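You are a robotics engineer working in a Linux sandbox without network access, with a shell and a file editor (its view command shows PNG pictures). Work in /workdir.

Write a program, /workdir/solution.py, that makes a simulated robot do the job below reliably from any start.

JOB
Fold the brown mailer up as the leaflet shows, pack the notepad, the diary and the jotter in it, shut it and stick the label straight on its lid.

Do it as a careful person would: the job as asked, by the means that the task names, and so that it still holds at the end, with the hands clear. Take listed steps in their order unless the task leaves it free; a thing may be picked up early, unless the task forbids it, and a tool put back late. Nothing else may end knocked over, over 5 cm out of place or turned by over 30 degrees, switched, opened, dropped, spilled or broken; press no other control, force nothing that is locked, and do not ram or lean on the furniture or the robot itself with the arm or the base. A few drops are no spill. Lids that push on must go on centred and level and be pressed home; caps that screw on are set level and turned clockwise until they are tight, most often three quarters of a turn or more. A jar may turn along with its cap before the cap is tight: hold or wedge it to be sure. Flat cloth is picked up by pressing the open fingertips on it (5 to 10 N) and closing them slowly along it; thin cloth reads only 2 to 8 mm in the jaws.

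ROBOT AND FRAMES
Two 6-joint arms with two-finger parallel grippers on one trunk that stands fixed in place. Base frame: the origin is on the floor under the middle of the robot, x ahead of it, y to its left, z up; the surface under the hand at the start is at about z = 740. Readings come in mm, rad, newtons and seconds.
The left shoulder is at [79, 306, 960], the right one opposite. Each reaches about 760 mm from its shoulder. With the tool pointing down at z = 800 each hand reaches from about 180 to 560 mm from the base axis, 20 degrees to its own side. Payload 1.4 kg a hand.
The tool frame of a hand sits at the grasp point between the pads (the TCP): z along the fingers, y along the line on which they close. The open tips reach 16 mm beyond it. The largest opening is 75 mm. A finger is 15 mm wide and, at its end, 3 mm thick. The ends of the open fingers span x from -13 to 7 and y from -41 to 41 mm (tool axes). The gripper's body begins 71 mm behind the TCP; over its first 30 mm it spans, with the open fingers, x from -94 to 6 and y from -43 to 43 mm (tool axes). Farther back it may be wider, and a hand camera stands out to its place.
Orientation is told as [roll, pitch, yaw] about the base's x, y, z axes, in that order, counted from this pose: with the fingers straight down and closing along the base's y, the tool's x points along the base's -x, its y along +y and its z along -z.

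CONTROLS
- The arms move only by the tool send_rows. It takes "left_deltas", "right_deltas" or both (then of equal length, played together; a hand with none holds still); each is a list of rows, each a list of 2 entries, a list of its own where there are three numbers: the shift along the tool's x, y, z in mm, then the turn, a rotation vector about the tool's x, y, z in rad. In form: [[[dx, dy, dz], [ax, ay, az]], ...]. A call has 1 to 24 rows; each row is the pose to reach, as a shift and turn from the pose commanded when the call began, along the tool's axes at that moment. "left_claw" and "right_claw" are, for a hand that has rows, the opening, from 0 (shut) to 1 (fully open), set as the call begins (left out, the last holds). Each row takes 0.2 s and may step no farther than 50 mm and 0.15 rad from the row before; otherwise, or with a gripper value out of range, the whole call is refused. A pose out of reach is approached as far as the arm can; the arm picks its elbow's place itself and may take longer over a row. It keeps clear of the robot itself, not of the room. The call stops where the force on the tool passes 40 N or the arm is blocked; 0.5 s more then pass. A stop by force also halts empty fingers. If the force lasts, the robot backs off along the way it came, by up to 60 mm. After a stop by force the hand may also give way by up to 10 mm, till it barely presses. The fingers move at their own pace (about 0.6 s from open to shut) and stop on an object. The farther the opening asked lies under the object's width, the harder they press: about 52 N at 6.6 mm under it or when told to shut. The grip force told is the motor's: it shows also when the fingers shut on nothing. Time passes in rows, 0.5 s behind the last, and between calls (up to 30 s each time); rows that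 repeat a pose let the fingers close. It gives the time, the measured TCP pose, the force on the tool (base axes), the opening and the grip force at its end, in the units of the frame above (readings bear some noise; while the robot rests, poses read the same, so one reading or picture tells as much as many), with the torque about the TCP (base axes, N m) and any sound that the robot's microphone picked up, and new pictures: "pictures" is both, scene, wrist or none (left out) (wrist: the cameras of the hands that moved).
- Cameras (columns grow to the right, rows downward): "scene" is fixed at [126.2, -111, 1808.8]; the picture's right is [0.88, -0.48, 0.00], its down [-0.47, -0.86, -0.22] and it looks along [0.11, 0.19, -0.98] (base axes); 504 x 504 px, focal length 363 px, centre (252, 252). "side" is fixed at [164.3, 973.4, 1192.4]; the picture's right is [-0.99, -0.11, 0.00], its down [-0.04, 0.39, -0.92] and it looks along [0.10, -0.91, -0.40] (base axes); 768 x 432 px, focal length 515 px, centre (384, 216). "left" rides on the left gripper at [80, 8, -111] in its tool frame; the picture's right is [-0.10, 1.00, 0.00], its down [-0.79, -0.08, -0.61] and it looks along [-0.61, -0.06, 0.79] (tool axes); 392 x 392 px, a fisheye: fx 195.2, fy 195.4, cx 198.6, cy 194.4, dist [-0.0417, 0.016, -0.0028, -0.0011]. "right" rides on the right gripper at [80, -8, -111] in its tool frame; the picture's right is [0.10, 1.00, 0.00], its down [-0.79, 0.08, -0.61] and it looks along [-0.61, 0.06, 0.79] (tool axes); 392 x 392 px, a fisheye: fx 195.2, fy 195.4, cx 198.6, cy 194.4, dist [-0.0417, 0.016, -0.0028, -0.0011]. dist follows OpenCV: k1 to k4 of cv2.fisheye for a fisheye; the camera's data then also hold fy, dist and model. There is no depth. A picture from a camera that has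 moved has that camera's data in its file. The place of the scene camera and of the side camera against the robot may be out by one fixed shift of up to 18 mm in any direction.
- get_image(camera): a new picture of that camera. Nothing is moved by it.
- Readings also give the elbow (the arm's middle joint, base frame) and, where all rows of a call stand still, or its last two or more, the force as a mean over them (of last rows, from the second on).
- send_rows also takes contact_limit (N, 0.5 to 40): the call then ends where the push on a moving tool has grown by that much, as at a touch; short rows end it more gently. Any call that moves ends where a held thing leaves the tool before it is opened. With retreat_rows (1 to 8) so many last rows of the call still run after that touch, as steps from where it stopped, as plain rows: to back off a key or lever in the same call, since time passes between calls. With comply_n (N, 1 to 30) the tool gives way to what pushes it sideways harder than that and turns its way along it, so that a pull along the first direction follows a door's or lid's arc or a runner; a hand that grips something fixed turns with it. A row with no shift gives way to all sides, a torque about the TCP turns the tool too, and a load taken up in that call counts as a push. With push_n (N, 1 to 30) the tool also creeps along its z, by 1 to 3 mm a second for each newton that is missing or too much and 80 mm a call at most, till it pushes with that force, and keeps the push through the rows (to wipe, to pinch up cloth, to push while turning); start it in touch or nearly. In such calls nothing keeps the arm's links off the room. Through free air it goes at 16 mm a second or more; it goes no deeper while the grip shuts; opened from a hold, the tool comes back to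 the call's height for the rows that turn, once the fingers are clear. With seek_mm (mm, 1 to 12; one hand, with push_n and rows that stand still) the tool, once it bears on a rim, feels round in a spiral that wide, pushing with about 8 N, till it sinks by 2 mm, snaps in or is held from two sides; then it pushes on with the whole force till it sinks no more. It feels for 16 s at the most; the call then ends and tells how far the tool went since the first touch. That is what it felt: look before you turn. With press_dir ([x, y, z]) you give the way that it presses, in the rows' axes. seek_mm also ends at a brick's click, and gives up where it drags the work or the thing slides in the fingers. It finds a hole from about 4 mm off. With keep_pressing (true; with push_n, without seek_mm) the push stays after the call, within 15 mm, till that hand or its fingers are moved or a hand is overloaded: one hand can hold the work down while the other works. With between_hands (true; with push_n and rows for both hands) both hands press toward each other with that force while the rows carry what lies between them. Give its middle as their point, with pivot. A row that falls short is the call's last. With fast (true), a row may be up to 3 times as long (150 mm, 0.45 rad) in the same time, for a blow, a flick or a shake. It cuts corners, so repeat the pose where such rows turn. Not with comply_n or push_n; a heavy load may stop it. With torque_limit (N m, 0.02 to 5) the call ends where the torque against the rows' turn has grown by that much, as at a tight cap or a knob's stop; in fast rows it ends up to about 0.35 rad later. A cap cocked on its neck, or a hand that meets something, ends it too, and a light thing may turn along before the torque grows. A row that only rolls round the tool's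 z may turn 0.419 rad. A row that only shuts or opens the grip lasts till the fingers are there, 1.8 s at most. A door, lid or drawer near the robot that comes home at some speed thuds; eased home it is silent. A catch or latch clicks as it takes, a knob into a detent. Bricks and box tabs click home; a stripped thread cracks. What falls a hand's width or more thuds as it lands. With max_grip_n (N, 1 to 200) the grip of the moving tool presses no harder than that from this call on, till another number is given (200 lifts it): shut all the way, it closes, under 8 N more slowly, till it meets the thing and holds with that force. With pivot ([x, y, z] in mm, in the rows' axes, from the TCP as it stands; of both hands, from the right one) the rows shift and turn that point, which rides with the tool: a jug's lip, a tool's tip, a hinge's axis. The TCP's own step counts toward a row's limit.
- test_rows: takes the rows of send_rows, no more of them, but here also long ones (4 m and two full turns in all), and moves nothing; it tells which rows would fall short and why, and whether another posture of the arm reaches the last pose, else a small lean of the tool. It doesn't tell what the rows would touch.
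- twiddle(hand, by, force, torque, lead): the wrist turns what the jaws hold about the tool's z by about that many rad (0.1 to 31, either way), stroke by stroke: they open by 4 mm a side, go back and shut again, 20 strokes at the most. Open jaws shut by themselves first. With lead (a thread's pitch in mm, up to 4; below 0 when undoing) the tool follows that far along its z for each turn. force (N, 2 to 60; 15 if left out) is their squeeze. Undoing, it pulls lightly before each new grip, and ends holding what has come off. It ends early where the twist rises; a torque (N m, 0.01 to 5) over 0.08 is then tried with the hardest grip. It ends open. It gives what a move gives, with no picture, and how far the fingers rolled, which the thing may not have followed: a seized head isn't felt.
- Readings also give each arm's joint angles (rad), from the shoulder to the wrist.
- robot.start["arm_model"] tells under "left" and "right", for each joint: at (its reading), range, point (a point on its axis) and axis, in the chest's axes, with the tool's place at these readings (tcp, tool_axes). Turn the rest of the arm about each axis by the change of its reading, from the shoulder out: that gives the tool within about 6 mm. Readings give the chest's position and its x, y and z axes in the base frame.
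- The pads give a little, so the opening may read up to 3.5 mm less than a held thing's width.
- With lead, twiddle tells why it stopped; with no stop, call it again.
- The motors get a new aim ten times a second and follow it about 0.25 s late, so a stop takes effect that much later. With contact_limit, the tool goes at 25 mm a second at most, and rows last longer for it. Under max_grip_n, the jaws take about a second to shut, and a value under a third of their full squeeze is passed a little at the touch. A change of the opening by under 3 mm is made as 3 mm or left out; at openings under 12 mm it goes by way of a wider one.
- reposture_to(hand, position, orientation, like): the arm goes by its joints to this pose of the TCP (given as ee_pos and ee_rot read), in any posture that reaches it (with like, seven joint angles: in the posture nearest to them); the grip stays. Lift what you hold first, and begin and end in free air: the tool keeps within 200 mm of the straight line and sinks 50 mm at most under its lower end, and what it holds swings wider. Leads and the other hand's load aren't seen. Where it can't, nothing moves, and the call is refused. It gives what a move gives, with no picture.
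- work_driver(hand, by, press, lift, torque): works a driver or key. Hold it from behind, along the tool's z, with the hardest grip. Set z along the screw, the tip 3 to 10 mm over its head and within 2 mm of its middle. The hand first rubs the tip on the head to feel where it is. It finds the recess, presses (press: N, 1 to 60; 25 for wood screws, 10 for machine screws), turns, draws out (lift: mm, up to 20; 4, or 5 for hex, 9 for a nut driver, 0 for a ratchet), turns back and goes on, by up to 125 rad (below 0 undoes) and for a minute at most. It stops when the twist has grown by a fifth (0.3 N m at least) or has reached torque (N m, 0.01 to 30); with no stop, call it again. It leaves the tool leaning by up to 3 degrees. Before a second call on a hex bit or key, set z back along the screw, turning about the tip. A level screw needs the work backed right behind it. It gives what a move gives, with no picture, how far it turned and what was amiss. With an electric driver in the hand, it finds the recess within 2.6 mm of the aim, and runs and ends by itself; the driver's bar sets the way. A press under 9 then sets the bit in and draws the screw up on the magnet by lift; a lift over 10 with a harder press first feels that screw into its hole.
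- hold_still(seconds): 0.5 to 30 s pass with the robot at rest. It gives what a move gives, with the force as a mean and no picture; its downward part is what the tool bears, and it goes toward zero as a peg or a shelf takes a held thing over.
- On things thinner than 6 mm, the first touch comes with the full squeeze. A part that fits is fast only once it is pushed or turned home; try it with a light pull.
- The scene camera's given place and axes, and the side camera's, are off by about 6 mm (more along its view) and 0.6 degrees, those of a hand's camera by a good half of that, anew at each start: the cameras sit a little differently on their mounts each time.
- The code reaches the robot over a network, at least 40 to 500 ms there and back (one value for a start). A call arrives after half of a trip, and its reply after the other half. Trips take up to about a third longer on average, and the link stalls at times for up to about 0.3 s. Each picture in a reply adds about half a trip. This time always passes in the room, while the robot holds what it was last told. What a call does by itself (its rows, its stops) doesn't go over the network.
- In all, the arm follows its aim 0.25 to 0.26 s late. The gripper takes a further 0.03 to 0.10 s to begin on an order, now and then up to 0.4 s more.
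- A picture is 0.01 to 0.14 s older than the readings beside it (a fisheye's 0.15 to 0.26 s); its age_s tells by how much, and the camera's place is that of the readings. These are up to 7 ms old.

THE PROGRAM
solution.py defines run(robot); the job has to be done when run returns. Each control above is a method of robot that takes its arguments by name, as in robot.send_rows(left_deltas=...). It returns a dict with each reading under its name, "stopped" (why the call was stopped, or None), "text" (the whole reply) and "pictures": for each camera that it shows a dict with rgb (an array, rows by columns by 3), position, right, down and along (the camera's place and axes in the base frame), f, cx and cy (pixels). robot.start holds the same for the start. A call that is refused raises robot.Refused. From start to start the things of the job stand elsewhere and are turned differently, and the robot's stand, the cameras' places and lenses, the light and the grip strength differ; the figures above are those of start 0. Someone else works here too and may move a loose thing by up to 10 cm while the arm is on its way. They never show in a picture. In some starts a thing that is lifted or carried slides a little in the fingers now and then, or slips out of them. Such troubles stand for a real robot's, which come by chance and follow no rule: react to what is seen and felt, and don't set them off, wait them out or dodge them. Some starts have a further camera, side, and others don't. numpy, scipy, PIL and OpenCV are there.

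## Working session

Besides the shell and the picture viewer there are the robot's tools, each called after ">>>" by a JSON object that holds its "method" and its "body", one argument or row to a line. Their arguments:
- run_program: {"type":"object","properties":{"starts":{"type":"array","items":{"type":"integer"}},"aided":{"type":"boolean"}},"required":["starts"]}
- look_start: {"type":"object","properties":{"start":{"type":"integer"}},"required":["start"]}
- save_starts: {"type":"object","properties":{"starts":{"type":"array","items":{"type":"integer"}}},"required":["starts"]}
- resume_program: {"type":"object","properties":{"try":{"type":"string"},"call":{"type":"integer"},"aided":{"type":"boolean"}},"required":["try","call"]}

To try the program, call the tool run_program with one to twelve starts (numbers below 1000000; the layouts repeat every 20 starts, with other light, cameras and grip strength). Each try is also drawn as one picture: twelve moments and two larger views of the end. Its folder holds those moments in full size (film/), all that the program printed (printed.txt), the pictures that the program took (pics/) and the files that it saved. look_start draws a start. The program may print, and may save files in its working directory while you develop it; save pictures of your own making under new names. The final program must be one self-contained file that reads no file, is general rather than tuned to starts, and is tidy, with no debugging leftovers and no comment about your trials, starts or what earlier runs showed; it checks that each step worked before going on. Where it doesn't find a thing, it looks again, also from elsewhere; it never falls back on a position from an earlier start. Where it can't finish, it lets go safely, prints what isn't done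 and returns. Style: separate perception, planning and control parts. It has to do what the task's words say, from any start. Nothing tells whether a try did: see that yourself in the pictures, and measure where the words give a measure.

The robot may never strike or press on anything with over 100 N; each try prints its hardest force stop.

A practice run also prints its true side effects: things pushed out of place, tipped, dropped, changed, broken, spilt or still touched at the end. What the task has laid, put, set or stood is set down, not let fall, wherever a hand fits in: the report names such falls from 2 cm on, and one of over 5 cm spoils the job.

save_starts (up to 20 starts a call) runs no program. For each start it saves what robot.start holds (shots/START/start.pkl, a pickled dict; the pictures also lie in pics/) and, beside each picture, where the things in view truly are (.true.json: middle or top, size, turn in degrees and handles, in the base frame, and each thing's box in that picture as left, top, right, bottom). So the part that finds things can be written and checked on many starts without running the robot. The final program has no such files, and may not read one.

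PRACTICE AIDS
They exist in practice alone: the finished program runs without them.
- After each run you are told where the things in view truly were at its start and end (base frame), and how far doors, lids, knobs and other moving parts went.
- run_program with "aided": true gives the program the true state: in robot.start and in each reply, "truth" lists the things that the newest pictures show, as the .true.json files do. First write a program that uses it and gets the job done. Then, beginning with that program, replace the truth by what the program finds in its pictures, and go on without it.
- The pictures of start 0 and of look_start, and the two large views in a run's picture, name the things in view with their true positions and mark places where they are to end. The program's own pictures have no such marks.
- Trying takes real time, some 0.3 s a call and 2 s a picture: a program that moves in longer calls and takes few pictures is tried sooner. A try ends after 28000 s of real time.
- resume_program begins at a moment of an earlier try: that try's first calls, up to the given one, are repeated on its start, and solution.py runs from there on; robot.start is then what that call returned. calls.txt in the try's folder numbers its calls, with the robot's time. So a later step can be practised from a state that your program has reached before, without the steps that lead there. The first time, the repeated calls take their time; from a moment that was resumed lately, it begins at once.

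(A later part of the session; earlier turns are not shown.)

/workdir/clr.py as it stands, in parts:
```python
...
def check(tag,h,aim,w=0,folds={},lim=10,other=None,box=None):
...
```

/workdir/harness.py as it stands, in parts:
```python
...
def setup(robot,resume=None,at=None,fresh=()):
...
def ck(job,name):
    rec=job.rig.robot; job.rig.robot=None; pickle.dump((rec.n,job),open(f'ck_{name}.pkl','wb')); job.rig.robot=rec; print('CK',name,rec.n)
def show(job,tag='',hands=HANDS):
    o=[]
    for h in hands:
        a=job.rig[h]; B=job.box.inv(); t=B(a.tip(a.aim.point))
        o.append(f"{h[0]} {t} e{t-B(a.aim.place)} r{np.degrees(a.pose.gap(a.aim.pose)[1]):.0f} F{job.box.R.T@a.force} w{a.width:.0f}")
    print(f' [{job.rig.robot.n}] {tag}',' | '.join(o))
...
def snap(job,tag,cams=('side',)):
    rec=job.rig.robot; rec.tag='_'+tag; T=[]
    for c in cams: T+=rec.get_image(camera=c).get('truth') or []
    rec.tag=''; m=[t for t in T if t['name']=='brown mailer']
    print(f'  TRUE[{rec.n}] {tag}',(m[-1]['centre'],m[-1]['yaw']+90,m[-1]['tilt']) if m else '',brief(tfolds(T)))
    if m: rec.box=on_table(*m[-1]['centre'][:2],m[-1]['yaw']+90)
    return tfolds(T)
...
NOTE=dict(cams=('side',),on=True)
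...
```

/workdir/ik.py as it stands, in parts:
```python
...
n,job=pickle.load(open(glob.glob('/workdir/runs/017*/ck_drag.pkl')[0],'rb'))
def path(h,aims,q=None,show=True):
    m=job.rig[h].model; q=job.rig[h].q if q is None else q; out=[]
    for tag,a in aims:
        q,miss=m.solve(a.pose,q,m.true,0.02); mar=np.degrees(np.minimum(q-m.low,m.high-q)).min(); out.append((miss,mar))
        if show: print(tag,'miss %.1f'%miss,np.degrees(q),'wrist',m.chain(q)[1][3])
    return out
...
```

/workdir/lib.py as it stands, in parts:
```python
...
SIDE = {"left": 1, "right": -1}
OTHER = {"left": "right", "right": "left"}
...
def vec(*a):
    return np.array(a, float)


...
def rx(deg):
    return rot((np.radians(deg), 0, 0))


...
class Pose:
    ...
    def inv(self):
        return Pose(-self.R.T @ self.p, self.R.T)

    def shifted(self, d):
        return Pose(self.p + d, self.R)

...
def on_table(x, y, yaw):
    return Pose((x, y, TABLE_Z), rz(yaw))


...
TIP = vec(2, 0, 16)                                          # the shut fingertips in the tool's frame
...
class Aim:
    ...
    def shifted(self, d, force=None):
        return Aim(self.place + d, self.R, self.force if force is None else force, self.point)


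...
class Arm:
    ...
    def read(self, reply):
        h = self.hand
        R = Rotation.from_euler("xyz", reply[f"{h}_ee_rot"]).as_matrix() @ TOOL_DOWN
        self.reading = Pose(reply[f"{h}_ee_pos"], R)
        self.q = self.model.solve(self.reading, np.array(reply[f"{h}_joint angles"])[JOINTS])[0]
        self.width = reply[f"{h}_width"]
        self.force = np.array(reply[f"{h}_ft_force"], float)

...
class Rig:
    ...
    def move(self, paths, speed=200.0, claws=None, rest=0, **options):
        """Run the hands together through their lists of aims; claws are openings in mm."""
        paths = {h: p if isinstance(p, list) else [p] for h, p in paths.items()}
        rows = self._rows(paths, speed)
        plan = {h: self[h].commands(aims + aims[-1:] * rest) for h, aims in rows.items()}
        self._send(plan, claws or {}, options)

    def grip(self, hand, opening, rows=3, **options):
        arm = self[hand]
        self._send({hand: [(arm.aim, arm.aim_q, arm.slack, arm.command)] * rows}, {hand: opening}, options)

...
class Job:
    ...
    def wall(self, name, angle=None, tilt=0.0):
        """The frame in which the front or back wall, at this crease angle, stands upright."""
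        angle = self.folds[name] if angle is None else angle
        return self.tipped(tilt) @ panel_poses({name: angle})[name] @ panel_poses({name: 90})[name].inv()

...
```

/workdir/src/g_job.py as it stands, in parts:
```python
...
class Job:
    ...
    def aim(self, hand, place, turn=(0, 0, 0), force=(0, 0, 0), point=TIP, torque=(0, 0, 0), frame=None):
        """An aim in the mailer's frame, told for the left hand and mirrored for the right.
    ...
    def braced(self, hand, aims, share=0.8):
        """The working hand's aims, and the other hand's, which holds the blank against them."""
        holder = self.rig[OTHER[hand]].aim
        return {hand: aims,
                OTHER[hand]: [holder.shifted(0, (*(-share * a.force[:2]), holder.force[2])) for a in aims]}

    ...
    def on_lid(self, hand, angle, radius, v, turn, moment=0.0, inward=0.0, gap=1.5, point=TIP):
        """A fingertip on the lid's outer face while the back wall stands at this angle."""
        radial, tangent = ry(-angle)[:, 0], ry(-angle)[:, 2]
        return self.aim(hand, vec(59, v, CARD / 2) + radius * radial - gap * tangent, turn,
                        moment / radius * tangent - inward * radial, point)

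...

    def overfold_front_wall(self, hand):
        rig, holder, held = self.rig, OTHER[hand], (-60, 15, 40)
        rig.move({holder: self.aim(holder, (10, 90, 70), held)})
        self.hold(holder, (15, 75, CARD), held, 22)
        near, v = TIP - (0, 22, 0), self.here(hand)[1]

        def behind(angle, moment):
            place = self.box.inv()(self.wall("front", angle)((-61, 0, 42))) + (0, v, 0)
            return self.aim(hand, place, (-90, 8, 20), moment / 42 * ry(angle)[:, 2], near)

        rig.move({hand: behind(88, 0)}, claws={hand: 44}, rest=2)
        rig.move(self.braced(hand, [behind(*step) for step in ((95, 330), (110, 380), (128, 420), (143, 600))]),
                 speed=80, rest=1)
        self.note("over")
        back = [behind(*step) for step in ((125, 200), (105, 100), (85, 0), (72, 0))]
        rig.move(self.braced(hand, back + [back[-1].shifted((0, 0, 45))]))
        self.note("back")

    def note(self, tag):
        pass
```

```bash
cd /workdir && cat src/c_vision.py src/d_scene.py clr.py ik.py mont.py tl.py build.py; ls start0/pics
```

```text
# =============================================================================
# Perception
# =============================================================================

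class Picture:
    """A camera's picture with its lens, its given pose and its colour classes."""

    def __init__(self, name, data):
        self.name = name
        self.rgb = np.asarray(data["rgb"])
        axes = np.column_stack([data["right"], data["down"], data["along"]])
        self.pose = Pose(data["position"], Rotation.from_matrix(axes).as_matrix())
        self.focal = vec(data["f"], data.get("fy", data["f"]))
        self.centre = vec(data["cx"], data["cy"]) - 0.5
        self.dist = np.array(data["dist"], float) if data.get("model") == "fisheye" else None
        self.smooth = cv2.GaussianBlur(self.rgb.astype(np.float32), (0, 0), 0.6) + 2.0
        red, green, blue = np.moveaxis(self.smooth, 2, 0)
        self.light = self.smooth.mean(2)
        self.warm, self.yellow = np.log(red / green), np.log(green / blue)
        self.table = (self.warm < -0.06) & (self.yellow > -0.3) & (self.light > 22)
        self.card = (self.warm > 0.09) & (self.warm + self.yellow > 0.3) & (self.yellow > 0.13) & (self.light > 25)

    def project(self, points, pose=None):
        """Pixels of base-frame points, seen from the given pose."""
        pose = pose or self.pose
        local = (np.asarray(points, float) - pose.p) @ pose.R
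        if self.dist is None:
            return self.centre + self.focal * local[..., :2] / np.maximum(local[..., 2:], 1.0)
        radius = np.hypot(local[..., 0], local[..., 1]) + 1e-9
        angle = np.arctan2(radius, local[..., 2])
        return self.centre + self.focal * local[..., :2] * (self._bent(np.minimum(angle, 1.7)) / radius)[..., None]

    def _bent(self, angle):
        k, t = self.dist, angle * angle
        return angle * (1 + t * (k[0] + t * (k[1] + t * (k[2] + t * k[3]))))

    def rays(self, pixels):
        """Unit directions of pixels in the camera's own axes."""
        xy = (np.asarray(pixels, float) - self.centre) / self.focal
        radius = np.linalg.norm(xy, axis=-1, keepdims=True) + 1e-9
        if self.dist is None:
            angle = np.arctan(radius)
        else:
            angles = np.linspace(0, 1.7, 400)
            angle = np.interp(radius, self._bent(angles), angles)
        return np.concatenate([xy / radius * np.sin(angle), np.cos(angle)], -1)

    def inside(self, pixels):
        height, width = self.light.shape
        ok = ((pixels >= 2) & (pixels <= (width - 3, height - 3))).all(-1)
        if self.dist is not None:
            ok &= np.linalg.norm(pixels - self.centre, axis=-1) < 192
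        return ok

    @staticmethod
    def sample(layer, pixels):
        flat = np.asarray(pixels, np.float32).reshape(-1, 2)
        layer = layer.astype(np.float32, copy=False)
        planes = [layer] if layer.ndim == 2 else np.moveaxis(layer, 2, 0)
        values = [ndimage.map_coordinates(p, flat.T[::-1], order=1) for p in planes]
        return np.stack(values, -1).reshape(np.shape(pixels)[:-1] + layer.shape[2:])


class Shape:
    """The mailer's panels and edge samples, placed by a pose and crease angles."""

    def __init__(self, spacing=5.0):
        self.samples = {}
        for name, (_, _, _, outline) in PANELS.items():
            points, normals = outline_samples(outline, spacing)
            rim, _ = outline_samples(outline, 12.0)
            self.samples[name] = (points, normals)

    def edges(self, pose, folds):
        """Edge points on both faces, the edge's direction there and its outward normal."""
        poses = panel_poses(folds)
        faces, along, outward = [], [], []
        for name, (points, normals) in self.samples.items():
            place = pose @ poses[name]
            zero = np.zeros((len(points), 1))
            faces.append(np.stack([place(np.hstack([points, zero + z])) for z in (0, CARD)], 1))
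            along.append(np.hstack([-normals[:, 1:], normals[:, :1], zero]) @ place.R.T)
            outward.append(np.hstack([normals, zero]) @ place.R.T)
        return np.concatenate(faces), np.concatenate(along), np.concatenate(outward)

    @staticmethod
    def mask(picture, camera, pose, folds, scale=2):
        """The mailer's silhouette, drawn `scale` times finer than the picture."""
        mask = np.zeros(np.array(picture.light.shape) * scale, np.uint8)
        for name, place in panel_poses(folds).items():
            corners = np.array(PANELS[name][3], float)
            steps = np.linspace(0, 1, 6, endpoint=False)[:, None]
            rim = (corners[:, None] + steps * (np.roll(corners, -1, 0) - corners)[:, None]).reshape(-1, 2)
            for z in (0, CARD / 2, CARD):
                pixels = picture.project((pose @ place)(np.column_stack([rim, np.full(len(rim), z)])), camera)
                pixels = np.clip((pixels + 0.5) * scale - 0.5, -4000, 4000)
                cv2.fillPoly(mask, [np.round(pixels * 8).astype(np.int32)], 1, shift=3)
        return mask


SHAPE = Shape()


def silhouette(picture, camera, pose, folds):
    """Edge samples on the mailer's outline: (index, face), pixel, outward normal in the picture."""
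    faces, along, _ = SHAPE.edges(pose, folds)
    pixels = picture.project(faces, camera)
    tangent = picture.project(faces[:, 0] + along, camera) - pixels[:, 0]
    tangent /= np.linalg.norm(tangent, axis=1, keepdims=True) + 1e-9
    normal = tangent[:, ::-1] * (1, -1)
    mask = SHAPE.mask(picture, camera, pose, folds)
    found = []
    for sign in (1, -1):
        face = (sign * np.einsum("nfk,nk->nf", pixels, normal)).argmax(1)
        pixel = pixels[np.arange(len(face)), face]
        ok = picture.inside(pixel)
        for reach in (1.5, 3.0):
            probe = np.round((pixel + sign * reach * normal + 0.5) * 2 - 0.5).astype(int)
            probe = np.clip(probe, 0, np.array(mask.shape[::-1]) - 1)
            ok &= mask[probe[:, 1], probe[:, 0]] == 0
        found.append((np.flatnonzero(ok), face[ok], pixel[ok], sign * normal[ok]))
    return [np.concatenate(part) for part in zip(*found)]


def card_edges(picture, pixels, normals, reach):
    """How far along each normal the nearest step from card to table lies (nan: none)."""
    steps = np.arange(-reach - 3, reach + 3.01, 0.5)
    line = pixels[:, None] + steps[:, None] * normals[:, None]
    seen = picture.inside(line)
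    card = (picture.sample(picture.card, line) > 0.5) & seen
    table = (picture.sample(picture.table, line) > 0.5) & seen
    colour = picture.sample(picture.smooth, line)
    level = colour[..., 0] - colour[..., 1] - 0.04 * colour[..., 1]
    k = np.arange(6, len(steps) - 6)
    middle = (level[:, k - 4] + level[:, k + 5]) / 2
    crossing = (level[:, k] >= middle) & (level[:, k + 1] < middle) & card[:, k - 5] & table[:, k + 6]
    offset = steps[k] + 0.5 * (level[:, k] - middle) / np.maximum(level[:, k] - level[:, k + 1], 1e-6)
    offset = np.where(crossing, offset, np.inf)
    best = offset[np.arange(len(offset)), np.abs(offset).argmin(1)]
    return np.where(np.isfinite(best), best, np.nan)


def fit_edges(pictures, state, sigmas, reaches, start=None):
    """Fit parameters so that the mailer's drawn outline lies on its edges in the pictures.

    state(x) gives (camera poses, the mailer's pose, crease angles); the prior on x is zero
    with these sigmas.  Returns x, its covariance and the share of the outline that was matched.
    """
    sigmas = np.asarray(sigmas, float)
    x = np.zeros(len(sigmas)) if start is None else np.array(start, float)
    for reach in reaches:
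        cameras, pose, folds = state(x)
        matches, drawn = [], 0
        for picture, camera in zip(pictures, cameras):
            index, face, pixel, normal = silhouette(picture, camera, pose, folds)
            offset = card_edges(picture, pixel, normal, reach) if len(index) else np.zeros(0)
            ok = np.isfinite(offset)
            matches.append((index[ok], face[ok], pixel[ok] + offset[ok, None] * normal[ok], normal[ok]))
            drawn += len(index)

        def residuals(y):
            cams, place, angles = state(y)
            faces = SHAPE.edges(place, angles)[0]
            return np.concatenate([np.einsum("nk,nk->n", p.project(faces[i, f], c) - target, n)
                                   for p, c, (i, f, target, n) in zip(pictures, cams, matches)])

        r = residuals(x)
        nudges = np.diag(sigmas * 1e-3)
        J = np.column_stack([(residuals(x + d) - r) * 1e3 for d in nudges])
        step, scale = np.zeros(len(x)), max(0.6, reach / 4)
        for _ in range(8):
            weight = 0.5 / scale ** 2 / (1 + ((r + J @ step) / scale) ** 2) ** 2
            H = J.T @ (J * weight[:, None]) + np.eye(len(x))
            step = -np.linalg.solve(H, J.T @ (weight * r) + x / sigmas)
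        x = x + step * sigmas
    matched = np.sum(np.abs(r + J @ step) < 1.2)
    return x, np.linalg.inv(H) * np.outer(sigmas, sigmas), matched, drawn


def table_grid(step, x_range=(100, 860), y_range=(-660, 700), z=TABLE_Z):
    xs, ys = np.arange(*x_range, step), np.arange(*y_range, step)
    X, Y = np.meshgrid(xs, ys, indexing="ij")
    return np.stack([X, Y, np.full(X.shape, z)], -1).astype(float)


def from_above(picture, layer, grid, camera=None):
    """A layer of a picture as it lies on a level grid; zero where the picture shows nothing."""
    pixels = picture.project(grid, camera)
    return picture.sample(layer, pixels) * picture.inside(pixels)


def find_blank(pictures):
    """The flat blank's rough pose: where its outline best covers card and is ringed by table."""
    step, half = 4.0, 80
    grid = table_grid(step, (-150, 900), (-700, 700))
    evidence = sum(from_above(p, p.card.astype(np.float32) - p.table, grid) for p in pictures).astype(np.float32)
    best = (-np.inf, None)
    for yaw in np.arange(-60, 60.1, 2.0):
        stencil = np.zeros((2 * half + 1,) * 2, np.uint8)
        for _, _, _, outline in PANELS.values():
            cells = np.array(outline) @ rz(yaw)[:2, :2].T / step + half
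            cv2.fillPoly(stencil, [np.round(cells[:, ::-1] * 8).astype(np.int32)], 1, shift=3)
        ringed = 2.0 * stencil - cv2.dilate(stencil, np.ones((13, 13), np.uint8))
        score = cv2.matchTemplate(evidence, ringed.astype(np.float32), cv2.TM_CCORR) / stencil.sum()
        i, j = np.unravel_index(score.argmax(), score.shape)
        if score[i, j] > best[0]:
            best = (score[i, j], on_table(*grid[i + half, j + half, :2], yaw))
    return best[1] if best[0] > 0.4 else None


def locate_camera(picture, camera, mailer):
    """A camera's pose in the flat blank's frame, with its covariance; None if too little is seen."""
    def state(x):
        return [Pose(camera.p + x[:3], rot(np.radians(x[3:])) @ camera.R)], mailer, {}

    x, covariance, matched, drawn = fit_edges([picture], state, [15] * 3 + [4] * 3, [24, 16, 10, 6, 3, 2, 2])
    if matched < max(90, 0.4 * drawn):
        return None
    return mailer.inv() @ state(x)[0][0], covariance + np.diag([0.15] * 3 + [0.004] * 3)


class Calibration:
    """Finds the arms' errors, the fixed cameras' poses and the blank's pose from views of the flat blank."""

    FIXED_SIGMA = vec(11, 11, 12, 0.6, 0.6, 0.6)

    def __init__(self, models, mailer):
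        self.models, self.mailer = models, mailer
        self.views, self.fixed = [], {}

    def joints(self, picture):
        """The joint readings at which a hand camera's picture was taken."""
        model = self.models[picture.name]
        return model.solve(picture.pose @ model.mount.inv(), model.at)[0]

    def camera(self, picture):
        if picture.name in self.models:
            return self.models[picture.name].camera(self.joints(picture))
        return self.fixed.get(picture.name, picture.pose)

    def add(self, picture):
        found = locate_camera(picture, self.camera(picture), self.mailer)
        if found:
            q = self.joints(picture) if picture.name in self.models else None
            torque = None if q is None else self.models[picture.name].gravity_torque(q)
            self.views.append((picture.name, picture.pose, q, torque, found[0], np.linalg.cholesky(found[1])))
            self._solve()
        return found is not None

    def _solve(self):
        count = len(ArmModel.ERROR_MEAN)

        def errors(x, hand):
            first = 3 + count * HANDS.index(hand)
            return ArmModel.ERROR_MEAN + ArmModel.ERROR_SIGMA * x[first:first + count]

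        def residuals(x):
            mailer, out = on_table(*x[:3]), [x[3:]]
            for name, given, q, torque, local, root in self.views:
                seen = mailer @ local
                expected = given if q is None else self.models[name].camera(q, errors(x, name), torque)
                miss = np.r_[expected.p - seen.p, np.degrees(rotvec(expected.R @ seen.R.T))]
                miss = miss / self.FIXED_SIGMA if q is None else np.linalg.solve(root, miss)
                out.append(miss / (1 + miss @ miss / 25) ** 0.25)
            return np.concatenate(out)

        x = np.r_[self.mailer.p[:2], self.mailer.yaw, np.concatenate(
            [(self.models[h].errors - ArmModel.ERROR_MEAN) / ArmModel.ERROR_SIGMA for h in HANDS])]
        x = least_squares(residuals, x, method="lm", xtol=1e-4, ftol=1e-4).x
        self.mailer = on_table(*x[:3])
        for hand in HANDS:
            self.models[hand].errors = errors(x, hand)
        self.fixed = {name: self.mailer @ local for name, _, q, _, local, _ in self.views if q is None}
"""offline clearance + reach check"""
from ik import job
from lib import *
np.set_printoptions(precision=0,suppress=True,linewidth=200)
OUT=[(5,16),(-9,16),(-20,0),(-40,-20),(-65,-40),(-94,-55),(-94,-71),(5,-71)]
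def grid(poly,step):
    p=np.array(poly,np.float32); e=outline_samples(poly,step)[0]
    g=[(a,b) for a in np.arange(p[:,0].min(),p[:,0].max(),step*2) for b in np.arange(p[:,1].min(),p[:,1].max(),step*2) if cv2.pointPolygonTest(p,(float(a),float(b)),False)>0]
    return np.vstack([e,p]+([g] if g else []))
FG=grid(OUT,3)
def cyl(a,b,r):
    a,b=np.array(a,float),np.array(b,float); d=unit(b-a); e=unit(np.cross(d,(.3,.5,.81))); f=np.cross(d,e)
    return np.array([a+(b-a)*s+r*(np.cos(t)*e+np.sin(t)*f) for s in np.linspace(0,1,max(2,int(np.linalg.norm(b-a)/8))) for t in np.linspace(0,6.28,20)])
def boxp(x,y,z): return np.array([(a,b,c) for a in np.linspace(*x,12) for b in np.linspace(*y,10) for c in np.linspace(*z,3)])
def parts(h,q,w):
    m=job.rig[h].model; T=m.true(q); t0,pts,ax=m.chain(q); C=T@t0.inv(); o={}
    th=np.interp(FG[:,1],(-71,-62,16),(6,25,3))
    for n,s in (('f+',1),('f-',-1)):
        P=np.vstack([np.c_[FG[:,0],s*(w/2+k*th),FG[:,1]] for k in (0,.5,1)]); o[n]=T(P[P[:,2]<4]); o['tip'+n[1]]=T(P[P[:,2]>=4])
    o['plate']=T(boxp((-94,6),(-43,43),(-88,-71))); o['motor']=T(cyl((-46,0,-88),(-46,0,-190),29))
    o['cam']=T(np.vstack([boxp((68,103),(-18+8*SIDE[h],18+8*SIDE[h]),(-136,-100)),cyl((0,0,-105),(80,0,-120),10)]))
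    c=T((-46,0,-164)); a=C.R@ax[4]*SIDE[h]
    o['j5']=cyl(c,c+100*a,28); o['fore']=cyl(C(pts[3]),C(pts[2]),32)
    return o
PG={n:grid(p[3],2.5) for n,p in PANELS.items()}
from scipy.spatial import cKDTree
def world(box,folds):
    P=panel_poses(folds); return {n:cKDTree((box@P[n])(np.c_[g,np.full(len(g),1.5)])) for n,g in PG.items()}
def ab(n): return n if ' ' not in n else n[0].upper()+''.join(w[0] for w in n.split()[1:])
Q={}
def check(tag,h,aim,w=0,folds={},lim=10,other=None,box=None):
    m=job.rig[h].model; q,miss=m.solve(aim.pose,Q.get(h,job.rig[h].q),m.true,.02)
    if miss>3:
        q2,m2=m.solve(aim.pose,job.rig[h].q,m.true,.02)
        if m2<miss: q,miss=q2,m2
    Q[h]=q; mar=np.degrees(np.minimum(q-m.low,m.high-q)); o=parts(h,q,w); W=world(box or job.box,folds); out=[]
    for n,P in o.items():
        if not n.startswith('tip'):
            d={k:t.query(P,distance_upper_bound=40)[0].min()-1.5 for k,t in W.items()}
            out+=[f'{n}/{ab(k)}:{v:.0f}' for k,v in d.items() if v<lim]
            if P[:,2].min()-740<lim-4: out.append(f'{n}/table:{P[:,2].min()-740:.0f}')
        e=np.linalg.norm(np.maximum(np.c_[P[:,0]-165,P[:,2]-860,800-P[:,2]],0),axis=1).min()
        if e<25: out.append(f'{n}/PLATE:{e:.0f}')
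    if other is not None:
        d=cKDTree(np.vstack(list(other.values()))).query(np.vstack(list(o.values())))[0].min()
        if d<60: out.append(f'OTHER:{d:.0f}')
    print(tag,h[0],'MISS %.0f'%miss if miss>1 else '',f'J{mar.argmin()+1}:{mar.min():.0f}',' '.join(out))
    return o
import pickle,glob
from lib import *
np.set_printoptions(precision=0,suppress=True,linewidth=200)
n,job=pickle.load(open(glob.glob('/workdir/runs/017*/ck_drag.pkl')[0],'rb'))
def path(h,aims,q=None,show=True):
    m=job.rig[h].model; q=job.rig[h].q if q is None else q; out=[]
    for tag,a in aims:
        q,miss=m.solve(a.pose,q,m.true,0.02); mar=np.degrees(np.minimum(q-m.low,m.high-q)).min(); out.append((miss,mar))
        if show: print(tag,'miss %.1f'%miss,np.degrees(q),'wrist',m.chain(q)[1][3])
    return out
if __name__=='__main__':
    m=job.rig['left'].model; print(np.degrees(m.low),np.degrees(m.high))
    for bx in (345,400):
        job.box=on_table(bx,0,0)
        def at(u0,b,r,roll,T=(0,0,60)):
            t=np.radians(b); a=job.aim('left',vec(u0,84,1.5)+r*vec(np.cos(t),0,np.sin(t)),T); a.R=a.R@rz(roll); return b,a
        path('left',[at(-59,b,234,b) for b in (0,30,60,80,100)])
        path('left',[at(59,b,112,b) for b in (0,45,90,120,140,165)])
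import sys,cv2,glob,os,numpy as np
# mont.py run cols height item[:x0,y0,x1,y1] ...   item = glob in runs/<run>*/pics (or a path); writes v/a.png
run,cols,H=sys.argv[1],int(sys.argv[2]),int(sys.argv[3]); ims=[]
if os.path.exists('/workdir/v/a.png'): os.remove('/workdir/v/a.png')
for a in sys.argv[4:]:
    f,*c=a.split(':')
    for f in sorted(glob.glob(f) if '/' in f else glob.glob(f'/workdir/runs/{run}*/pics/{f}.png')):
        im=cv2.imread(f)
        if c: x0,y0,x1,y1=map(int,c[0].split(',')); im=im[y0:y1,x0:x1]
        im=(255*(im/255.)**.8).astype(np.uint8)
        im=cv2.resize(im,(int(im.shape[1]*H/im.shape[0]),H),interpolation=cv2.INTER_CUBIC if H>im.shape[0] else cv2.INTER_AREA)
        cv2.putText(im,f.split('/')[-1][:-4],(3,14),0,.5,(0,255,255),1); ims.append(im)
rows=[np.hstack(ims[i:i+cols]) for i in range(0,len(ims),cols)]; W=max(r.shape[1] for r in rows)
cv2.imwrite('/workdir/v/a.png',np.vstack([np.pad(r,((0,0),(0,W-r.shape[1]),(0,0))) for r in rows]))
import json,glob,pickle,numpy as np,cv2
def truth(s):
    T={}
    for f in glob.glob(f'/workdir/shots/{s}/pics/*.true.json'):
        for t in json.load(open(f))['things']: T[t['name']]=t
    return T
def start(s): return pickle.load(open(f'/workdir/shots/{s}/start.pkl','rb'))
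def proj(c,P):
    P=np.asarray(P,float)-np.array(c['position'])
    x,y,z=P@np.array(c['right']),P@np.array(c['down']),P@np.array(c['along'])
    if c.get('model')=='fisheye':
        r=np.hypot(x,y)+1e-9; th=np.arctan2(r,z); k=c['dist']; t2=th*th
        d=th*(1+t2*(k[0]+t2*(k[1]+t2*(k[2]+t2*k[3]))))
        return np.stack([c['cx']+c['f']*d*x/r,c['cy']+c['fy']*d*y/r],-1)
    return np.stack([c['cx']+c['f']*x/z,c['cy']+c['f']*y/z],-1)
def rect(c,ctr,a,ur,vr,z,k=2):
    u=np.arange(ur[1],ur[0],-1/k); v=np.arange(vr[1],vr[0],-1/k)
    V,U=np.meshgrid(v,u)
    P=np.stack([ctr[0]+U*np.cos(a)-V*np.sin(a),ctr[1]+U*np.sin(a)+V*np.cos(a),0*U+z],-1)
    p=proj(c,P).astype(np.float32)
    return cv2.remap(c['rgb'],p[...,0]-.5,p[...,1]-.5,cv2.INTER_CUBIC)
def save(n,im): cv2.imwrite('/workdir/v/'+n+'.png',im[...,::-1])
def mpose(T):
    import lib
    m=T['brown mailer']; a=m['yaw']+90
    P=lib.panel_poses({}); 
    H={'left inner wall':(0,222.4),'right inner wall':(0,-222.4),'left front ear':(-82.7,152),'right front ear':(-82.7,-152),'left back ear':(82.7,152),'right back ear':(82.7,-152)}
    A=[(0,0)]; B=[m['centre'][:2]]
    for n,h in H.items():
        if 'brown mailer '+n in T: A.append(h); B.append(T['brown mailer '+n]['handles'][0][:2])
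    A=np.array(A,float);B=np.array(B,float)
    if len(A)>2:
        a0=A-A.mean(0); b0=B-B.mean(0); a=np.degrees(np.arctan2((a0[:,0]*b0[:,1]-a0[:,1]*b0[:,0]).sum(),(a0*b0).sum()))
    c=B.mean(0)-lib.rz(a)[:2,:2]@A.mean(0)
    return lib.on_table(*c,a)
def overlay(pic,cam,pose,folds,k=2,all=False):
    import lib
    im=cv2.resize(pic.rgb,None,fx=k,fy=k,interpolation=cv2.INTER_CUBIC)
    px=pic.project(lib.SHAPE.edges(pose,folds)[0][:,1],cam) if all else lib.silhouette(pic,cam,pose,folds)[2]
    for p in px:
        if np.abs(p).max()<3000: cv2.circle(im,tuple(np.round((p+.5)*k-.5).astype(int).tolist()),1,(255,0,255),-1)
    return im
import glob,sys
s=''.join(open(f).read() for f in sorted(glob.glob('/workdir/src/*.py')))
open('/workdir/lib.py','w').write(s)
if 'final' in sys.argv: open('/workdir/solution.py','w').write(s)
000_left.json
000_left.png
000_right.json
000_right.png
000_scene.json
000_scene.png
000_side.json
000_side.png
```

View /workdir/start0/pics/000_side.png

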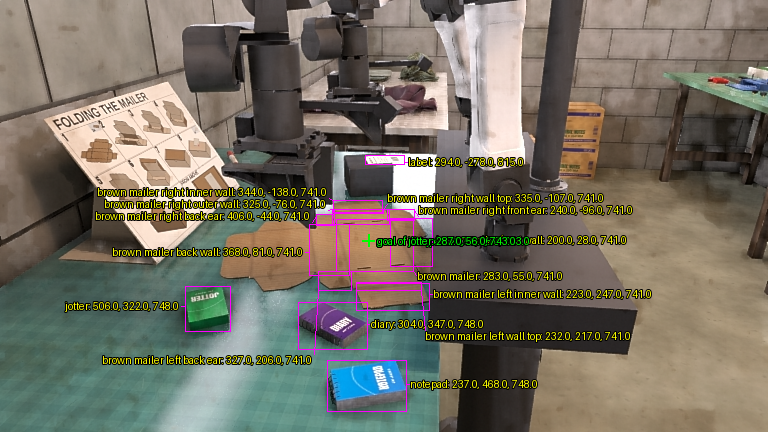

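```bash
cd /workdir && cat > t14.py <<'EOF'
from clr import *
job.box=on_table(390,0,0); A=job.aim; L,R='left','right'
f=dict(front=90,back=78)
oR=check('hold',R,A(R,(-59,60,34),(-90,0,20)),3,f,lim=-5)
def ear(name,e,turn,rho=38,z=30):
    s=1 if name=='back' else -1; t=np.radians(e)
    p=vec(s*59,105,z)+rho*vec(-s*np.sin(t),np.cos(t),0)+5*vec(s*np.cos(t),np.sin(t),0)
    return A(L,job.box.inv()(job.wall(name,f[name])(p)),turn)
for e,t in ((-15,(30,0,20)),(45,(20,5,20)),(90,(0,10,20)),(120,(-30,10,20)),(145,(-55,10,20)),(160,(-70,10,25))):
    check(f'fe{e}',L,ear('front',e,t),0,dict(f,**{'left front ear':max(e,0)}),other=oR,lim=6)
f['left front ear']=80
for e,t in ((-15,(0,0,65)),(30,(0,10,60)),(60,(-10,20,55)),(90,(-30,30,45)),(120,(-60,35,35)),(145,(-80,35,25)),(160,(-85,35,25))):
    check(f'be{e}',L,ear('back',e,t),0,dict(f,**{'left back ear':max(e,0)}),other=oR,lim=6)
f['left back ear']=80
for a,t in ((8,(0,0,60)),(30,(0,0,60)),(60,(0,10,45)),(90,(0,20,28))):
    b=np.radians(a); p=vec(-10,108,1.5)+98*vec(0,np.cos(b),np.sin(b))+4*vec(0,np.sin(b),-np.cos(b))
    check(f'o{a}',L,A(L,p,t),0,dict(f,**{'left outer':a}),other=oR,lim=6)
f['left outer']=90; f['left back ear']=f['left front ear']=90
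for a,t in ((0,(0,20,28)),(45,(0,25,15)),(90,(0,30,5)),(130,(0,30,5))):
    b=np.radians(90+a); p=vec(-5,108,59.6)+42*vec(0,np.cos(b),np.sin(b))+3*vec(0,np.sin(b),-np.cos(b))
    check(f't{a}',L,A(L,p,t,point=TIP-(0,22,0)),44,dict(f,**{'left top':min(a,90),'left inner':max(a-90,0)}),other=oR,lim=8)
check(f'end',L,A(L,(-5,105,22),(0,30,0)),10,dict(f,**{'left top':90,'left inner':90}),other=oR,lim=8)
check(f'end',L,A(L,(-5,105,22),(0,40,0)),10,dict(f,**{'left top':90,'left inner':90}),other=oR,lim=8)
EOF
python3 t14.py
```

```text
hold r  J4:60 
fe-15 l  J3:48 f+/Lfe:0 f-/Lfe:-0
fe45 l  J3:54 f+/Lfe:2 f-/Lfe:0
fe90 l  J3:56 f-/Lfe:2
fe120 l  J3:58 f-/Lfe:-1 OTHER:53
fe145 l  J3:56 f+/Lfe:4 f-/Lfe:-0 OTHER:10
fe160 l  J3:50 f+/Lfe:3 f-/front:-1 f-/Lfe:-0 OTHER:7
be-15 l  J5:22 
be30 l  J5:27 f+/Lbe:4 f-/Lbe:1
be60 l  J5:36 f-/Lbe:4
be90 l  J3:38 
be120 l  J3:36 f+/Lbe:6 f-/Lbe:6 OTHER:52
be145 l  J3:43 OTHER:13
be160 l  J3:44 OTHER:12
o8 l  J5:29 f+/Li:-1 f-/Li:1
o30 l  J5:28 f+/Li:2 f-/Li:-1
o60 l  J5:43 f+/Li:6 f-/Li:-1
o90 l  J3:49 f-/Li:3
t0 l  J3:49 f-/Li:2
t45 l  J3:51 f-/Li:8
t90 l  J3:52 OTHER:34
t130 l  J3:49 f-/Li:5 OTHER:33
end l  J3:50 f+/Lfe:4 f+/Lbe:7 f+/Lo:0 f+/Lt:0 f+/Li:7 f-/Lfe:4 f-/Lbe:7 f-/Lo:7 f-/Lt:0 f-/Li:-0 OTHER:23
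end l  J3:41 f+/Lfe:4 f+/Lo:0 f+/Lt:0 f+/Li:7 f-/Lfe:4 f-/Lo:7 f-/Lt:-0 f-/Li:-0 OTHER:34
```

```bash
cd /workdir && sed -i "s/A(R,(-59,60,34),(-90,0,20))/A(R,(-59,72,34),(-90,0,42))/" t14.py && python3 t14.py | grep -E "hold|OTHER|MISS" ; python3 - <<'EOF'
s=open('/workdir/src/g_job.py').read()
i=s.index('    def overfold_front_wall'); j=s.index('    def note(')
new='''    def on_ear(self, hand, name, angle, turn, push=0.0):
        """A fingertip on the outer face of the ear of the front or back wall."""
        s, t = (1 if name == "back" else -1), np.radians(angle)
        radial, tangent = vec(-s * np.sin(t), np.cos(t), 0), vec(-s * np.cos(t), -np.sin(t), 0)
        lean = self.box.inv() @ self.wall(name)
        return self.aim(hand, lean(vec(59 * s, 105, 30) + 38 * radial - 5 * tangent), turn, push * lean.R @ tangent)

    def fold_front_ear(self, hand):
        rig = self.rig
        sweep = [self.on_ear(hand, "front", *step) for step in (
            (-20, (30, 0, 20)), (10, (30, 0, 20), 0.5), (45, (20, 5, 20), 1), (70, (10, 8, 20), 1.3),
            (95, (0, 10, 20), 1.3), (120, (-30, 10, 20), 1.3), (140, (-50, 10, 20), 1.3), (158, (-68, 10, 25), 1.3))]
        rig.move({hand: [sweep[0].shifted((0, 0, 60)), sweep[0]]}, claws={hand: 0})
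        rig.move({hand: sweep[1:]}, speed=100, rest=1)
        self.note("ear")
        back = [a.shifted(0, (0, 0, 0)) for a in sweep[-2:2:-1]]
        rig.move({hand: back + [back[-1].shifted(self.box.R @ (0, 30 * SIDE[hand], 60))]})

    def fold_back_ear(self, hand):
        rig = self.rig
        sweep = [self.on_ear(hand, "back", *step) for step in (
            (-25, (0, 0, 65)), (5, (0, 0, 65), 0.5), (30, (0, 10, 60), 1), (60, (-10, 20, 55), 1.3),
            (90, (-30, 30, 45), 1.3), (120, (-60, 35, 35), 1.3), (140, (-75, 35, 28), 1.3), (158, (-85, 35, 25), 1.3))]
        outward = self.box.R @ (0, SIDE[hand], 0)
        rig.move({hand: [sweep[0].shifted(70 * outward + (0, 0, 30)), sweep[0].shifted(40 * outward), sweep[0]]})
        rig.move({hand: sweep[1:]}, speed=100, rest=1)
        self.note("ear")
        back = [a.shifted(0, (0, 0, 0)) for a in sweep[-2:2:-1]]
        rig.move({hand: back + [back[-1].shifted(60 * outward + (0, 0, 20))]})

'''
open('/workdir/src/g_job.py','w').write(s[:i]+new+s[j:])
EOF
python3 build.py; cat > solution.py <<'EOF'
import sys
sys.path.insert(0,'/workdir')
from harness import *
@guard
def run(robot):
    job,rec=setup(robot,('037','carried')); rig=job.rig
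    A=job.aim; here=job.here; L,R='left','right'
    rig.grip(R,14)
    rig.move({R:A(R,(-59,72,34),(-90,0,42))},speed=60,rest=1)
    rig.grip(R,0,6,max_grip_n=35)
    rig.move({R:A(R,(-59,72,34),(-90,0,42),(0,0,-8))},rest=1)
    show(job,'repinch'); job.locate()
    job.fold_front_ear(L); job.locate()
    # nudge the back wall
    sweep=[job.on_lid(L,a,88,80,(np.interp(a,(70,170),(0,-60)),0,np.interp(a,(70,170),(65,35))),m,gap=4) for a,m in ((35,0),(55,0),(75,80),(90,150),(100,200))]
    rig.move({L:[A(L,(60,230,90),(0,0,60)),job.on_lid(L,35,95,190,(0,0,65)),sweep[0]]})
    rig.move({L:sweep[1:]},speed=100,rest=1); job.note('nudge')
    back=[a.shifted(0,(0,0,0)) for a in sweep[-2:0:-1]]
    rig.move({L:back+[back[-1].shifted((0,110,0))]},speed=60); job.locate()
    job.fold_back_ear(L); job.locate(); ck(job,'ears')
    snap(job,'e',('left','right'))
EOF
```

```text
hold r  J3:45 
fe145 l  J3:56 f+/Lfe:4 f-/Lfe:-0 OTHER:58
```

>>> {"method": "resume_program", "body": {
  "try": "runs/037_start15",
  "call": 88,
  "aided": true
}}

```text
start 15: the program ran to its end; ended at 188 s after 26 calls; force stops 0; side effects: order box front is still touched; picture: runs/039_start15/film.png
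truly, at the start (base frame, mm): brown mailer middle [322.0, -11.0, 741.0], turned -82.0 degrees; notepad middle [342.0, 322.0, 748.0], turned -13.0 degrees; brown mailer inside top [326.0, -10.0, 743.0], turned -82.0 degrees; diary middle [472.0, 390.0, 748.0], turned 6.0 degrees; jotter middle [472.0, 270.0, 748.0], turned -127.0 degrees; label middle [506.0, -268.0, 815.0], turned -88.0 degrees; brown mailer front wall middle [235.0, -23.0, 741.0], turned to 0.0 degrees (shut 90.0, open 0.0); brown mailer left inner wall middle [295.0, 189.0, 741.0], turned to 0.0 degrees (shut 90.0, open 0.0); brown mailer right front ear middle [254.0, -153.0, 741.0], turned to -0.0 degrees (shut 90.0, open 0.0); brown mailer right outer wall middle [341.0, -147.0, 741.0], turned to 0.0 degrees (shut 90.0, open 0.0); brown mailer left wall top middle [299.0, 157.0, 741.0], turned to 0.0 degrees (shut 90.0, open 0.0); brown mailer left back ear middle [390.0, 131.0, 741.0], turned to 0.0 degrees (shut 90.0, open 0.0); brown mailer left front ear middle [219.0, 107.0, 741.0], turned to -0.0 degrees (shut 90.0, open 0.0); brown mailer back wall middle [410.0, 1.0, 741.0], turned to -0.0 degrees (shut 90.0, open 0.0); brown mailer left outer wall middle [304.0, 125.0, 741.0], turned to 0.0 degrees (shut 90.0, open 0.0); brown mailer right wall top middle [345.0, -179.0, 741.0], turned to 0.0 degrees (shut 90.0, open 0.0)
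truly, at the end (base frame, mm): brown mailer middle [384.0, -10.0, 741.0], turned -89.0 degrees; notepad middle [342.0, 322.0, 748.0], turned -13.0 degrees; brown mailer inside top [388.0, -10.0, 743.0], turned -89.0 degrees; diary middle [472.0, 390.0, 748.0], turned 6.0 degrees; jotter middle [473.0, 248.0, 748.0], turned -129.0 degrees; label middle [506.0, -268.0, 815.0], turned -88.0 degrees; brown mailer front wall middle [324.0, -11.0, 770.0], turned to 87.8 degrees (shut 90.0, open 0.0); brown mailer right front ear middle [326.0, -142.0, 769.0], turned to 1.0 degrees (shut 90.0, open 0.0); brown mailer left inner wall middle [381.0, 192.0, 742.0], turned to -0.1 degrees (shut 90.0, open 0.0); brown mailer left wall top middle [381.0, 160.0, 742.0], turned to -0.0 degrees (shut 90.0, open 0.0); brown mailer left back ear middle [434.0, 101.0, 779.0], turned to 79.1 degrees (shut 90.0, open 0.0); brown mailer left outer wall middle [382.0, 128.0, 742.0], turned to 0.1 degrees (shut 90.0, open 0.0); brown mailer right outer wall middle [386.0, -147.0, 742.0], turned to 0.2 degrees (shut 90.0, open 0.0); brown mailer left lid wing middle [496.0, 110.0, 844.0], turned to 16.0 degrees (shut 90.0, open 0.0); brown mailer left front ear middle [348.0, 94.0, 770.0], turned to 92.0 degrees (shut 90.0, open 0.0); brown mailer right wall top middle [387.0, -180.0, 742.0], turned to -0.3 degrees (shut 90.0, open 0.0)
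truly, parts that move: brown mailer front wall turns from 90 (shut) to 0 (open) degrees: 0 at the start, 0 to 89.2 on the way, 87.8 at the end; brown mailer left inner wall turns from 90 (shut) to 0 (open) degrees: 0 at the start, -0.1 to 0 on the way, -0.1 at the end; brown mailer right front ear turns from 90 (shut) to 0 (open) degrees: -0 at the start, -0 to 1 on the way, 1 at the end; brown mailer right outer wall turns from 90 (shut) to 0 (open) degrees: 0 at the start, 0 to 0.2 on the way, 0.2 at the end; brown mailer left wall top turns from 90 (shut) to 0 (open) degrees: 0 at the start, 0 to 0 on the way, -0 at the end; brown mailer left back ear turns from 90 (shut) to 0 (open) degrees: 0 at the start, 0 to 150.1 on the way, 79.1 at the end; brown mailer left front ear turns from 90 (shut) to 0 (open) degrees: -0 at the start, -0 to 172 on the way, 92 at the end; brown mailer back wall turns from 90 (shut) to 0 (open) degrees: -0 at the start, -0 to 108.2 on the way, 58.4 at the end
```

```bash
cd /workdir && cat runs/039*/log.txt; python3 mont.py 039 3 330 'p*_side:120,60,560,400' 'p*_left'
```

```text
resumed at 88 off 0.2
 [92] repinch l [-20.7 243.7 149.6] e[-2.2  1.  -0.4] r0 F[ 3.1 -0.4 -0.3] w0 | r [-57.  -74.1  32.3] e[ 2.  -2.1 -1.7] r2 F[0.3 0.7 3.1] w3
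  TRUE[94] loc [385.4  -9.9   0.5] ypr [ 0.1  0.  -0. ] back=58 front=88 Rfe=1 | ~Lw=13
 [96] ear l [-37.9  74.2  31.8] e[3.5 2.6 1. ] r1 F[ 4.9  0.2 -0.2] w0 | r [-53.9 -55.7  32.3] e[ 2.  -2.3 -1.7] r2 F[-0.3  0.3  5.2] w3
  TRUE[97] ear [385.6 -10.1   0.5] ypr [0.1 0.  0. ] back=58 front=87 Lfe=172 Rfe=1 | ~Lw=13
  TRUE[100] loc [385.4 -10.    0.5] ypr [0.1 0.  0. ] back=58 front=88 Lfe=92 Rfe=1 | ~Lw=13
 [102] nudge l [42.2 78.3 87.4] e[-5.5 -1.7 -1.5] r1 F[ 4.9 -0.1 -0.1] w0 | r [-54.  -55.7  32.3] e[ 1.9 -2.5 -1.7] r1 F[0.6 0.9 3.9] w3
  TRUE[103] nudge [385.1 -10.3   0.5] ypr [ 0.4 -0.2 -0. ] back=108 front=88 Lfe=92 Lw=16 lid=1 Rfe=1 | ~
  TRUE[106] loc [385.1 -10.2   0.5] ypr [0.4 0.  0. ] back=68 front=88 Lw=16 Rfe=1 | ~Lfe=92 lid=1
 [108] ear l [55.7 71.9 36.1] e[3.4 0.2 1.1] r1 F[-4.7  4.5  2.1] w0 | r [-54.2 -55.2  32.3] e[ 1.5 -2.4 -1.7] r2 F[0.4 0.1 4.9] w3
  TRUE[109] ear [383.8  -9.7   0.5] ypr [1. 0. 0.] back=58 front=88 Lbe=150 Lfe=92 Lw=16 lid=1 Rfe=1 | ~
  TRUE[112] loc [384.   -9.8   0.6] ypr [ 0.9 -0.1  0. ] front=88 Lbe=79 Lfe=92 Lw=16 Rfe=1 | ~back=58 lid=1
CK ears 112
  TRUE[114] e ([384.0, -10.0, 741.0], 1.0, 0) front=88 Lbe=79 Lfe=92 Lw=16 Rfe=1
```

View /workdir/v/a.png

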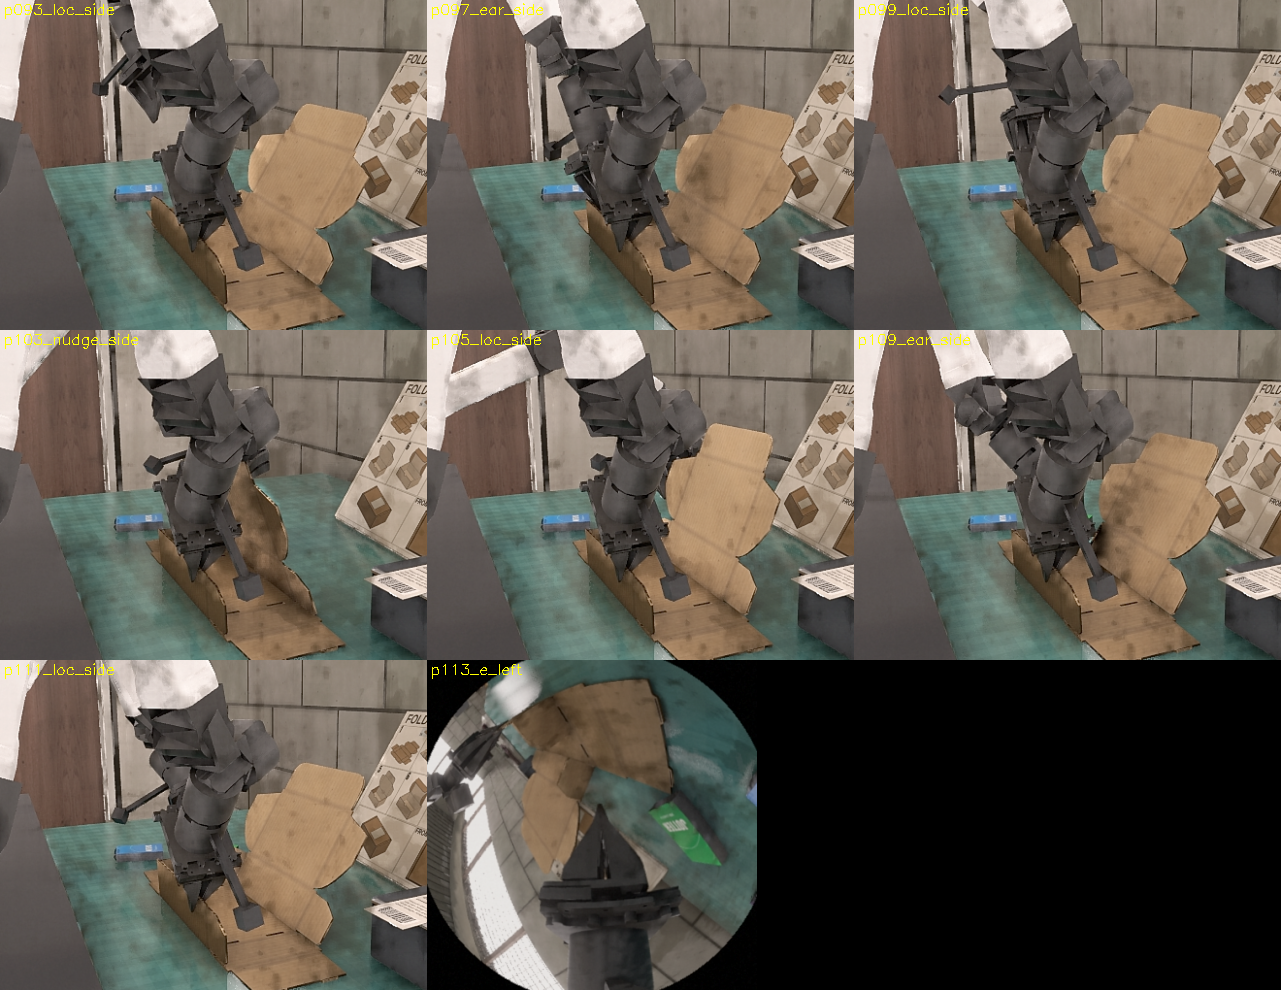

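```bash
cd /workdir
python3 - <<'EOF'
s=open('/workdir/src/g_job.py').read()
j=s.index('    def note(')
new='''    def on_flap(self, hand, crease, angle, radius, u, turn, moment=0.0, gap=4.0, point=TIP):
        """A fingertip on the outer face of the side flap as it swings about a crease (v, z)."""
        radial, tangent = rx(angle)[:, 1], rx(angle)[:, 2]
        return self.aim(hand, vec(u, *crease) + radius * radial - gap * tangent, turn, moment / radius * tangent, point)

    def raise_side(self, hand):
        rig, holder, low = self.rig, OTHER[hand], (0, 0, 48)
        held = rig[holder].aim
        rig.move({hand: [self.aim(hand, (-25, 250, 50), low), self.aim(hand, (-25, 246, 8), low)],
                  holder: held.shifted((0, 0, 24), (0, 0, 0))}, speed=100, rest=1)
        self.note("lifted")
        rig.move({hand: self.aim(hand, (-25, 212, 7), low)}, speed=60, rest=1)
        rig.move({holder: held}, speed=60, rest=1)
        self.note("under")
        sweep = [self.on_flap(hand, (108.2, 1.5), angle, radius, u, turn, moment) for angle, radius, u, turn, moment in (
            (15, 104, -22, low, 150), (35, 102, -18, low, 200), (60, 100, -12, (0, 10, 42), 220),
            (88, 100, -8, (0, 20, 28), 250))]
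        rig.move(self.braced(hand, sweep), speed=100, rest=1)
        self.note("raised")

'''
open('/workdir/src/g_job.py','w').write(s[:j]+new+s[j:])
EOF
python3 build.py; cat > solution.py <<'EOF'
import sys
sys.path.insert(0,'/workdir')
from harness import *
@guard
def run(robot):
    job,rec=setup(robot,('039','ears')); rig=job.rig
    A=job.aim; here=job.here; L,R='left','right'
    NOTE['cams']=('side','left')
    job.raise_side(L); ck(job,'raised')
    near=TIP-(0,22,0)
    F=lambda a,t,m,r=42:job.on_flap(L,(108.2,59.6),90+a,r,-5,t,m,3,near)
    rig.move(job.braced(L,[F(0,(0,20,28),120)]),claws={L:44},rest=1)
    rig.move(job.braced(L,[F(20,(0,22,22),200),F(45,(0,25,15),220)]),speed=60,rest=1); job.note('t45')
    rig.move(job.braced(L,[F(70,(0,30,8),240),F(90,(0,30,5),260)]),speed=60,rest=1); job.note('t90'); ck(job,'t90')
    rig.move(job.braced(L,[F(110,(0,30,5),300,44),F(130,(0,30,5),330,50)]),speed=60,rest=1); job.note('t130')
EOF
```

```text
(no output)
```

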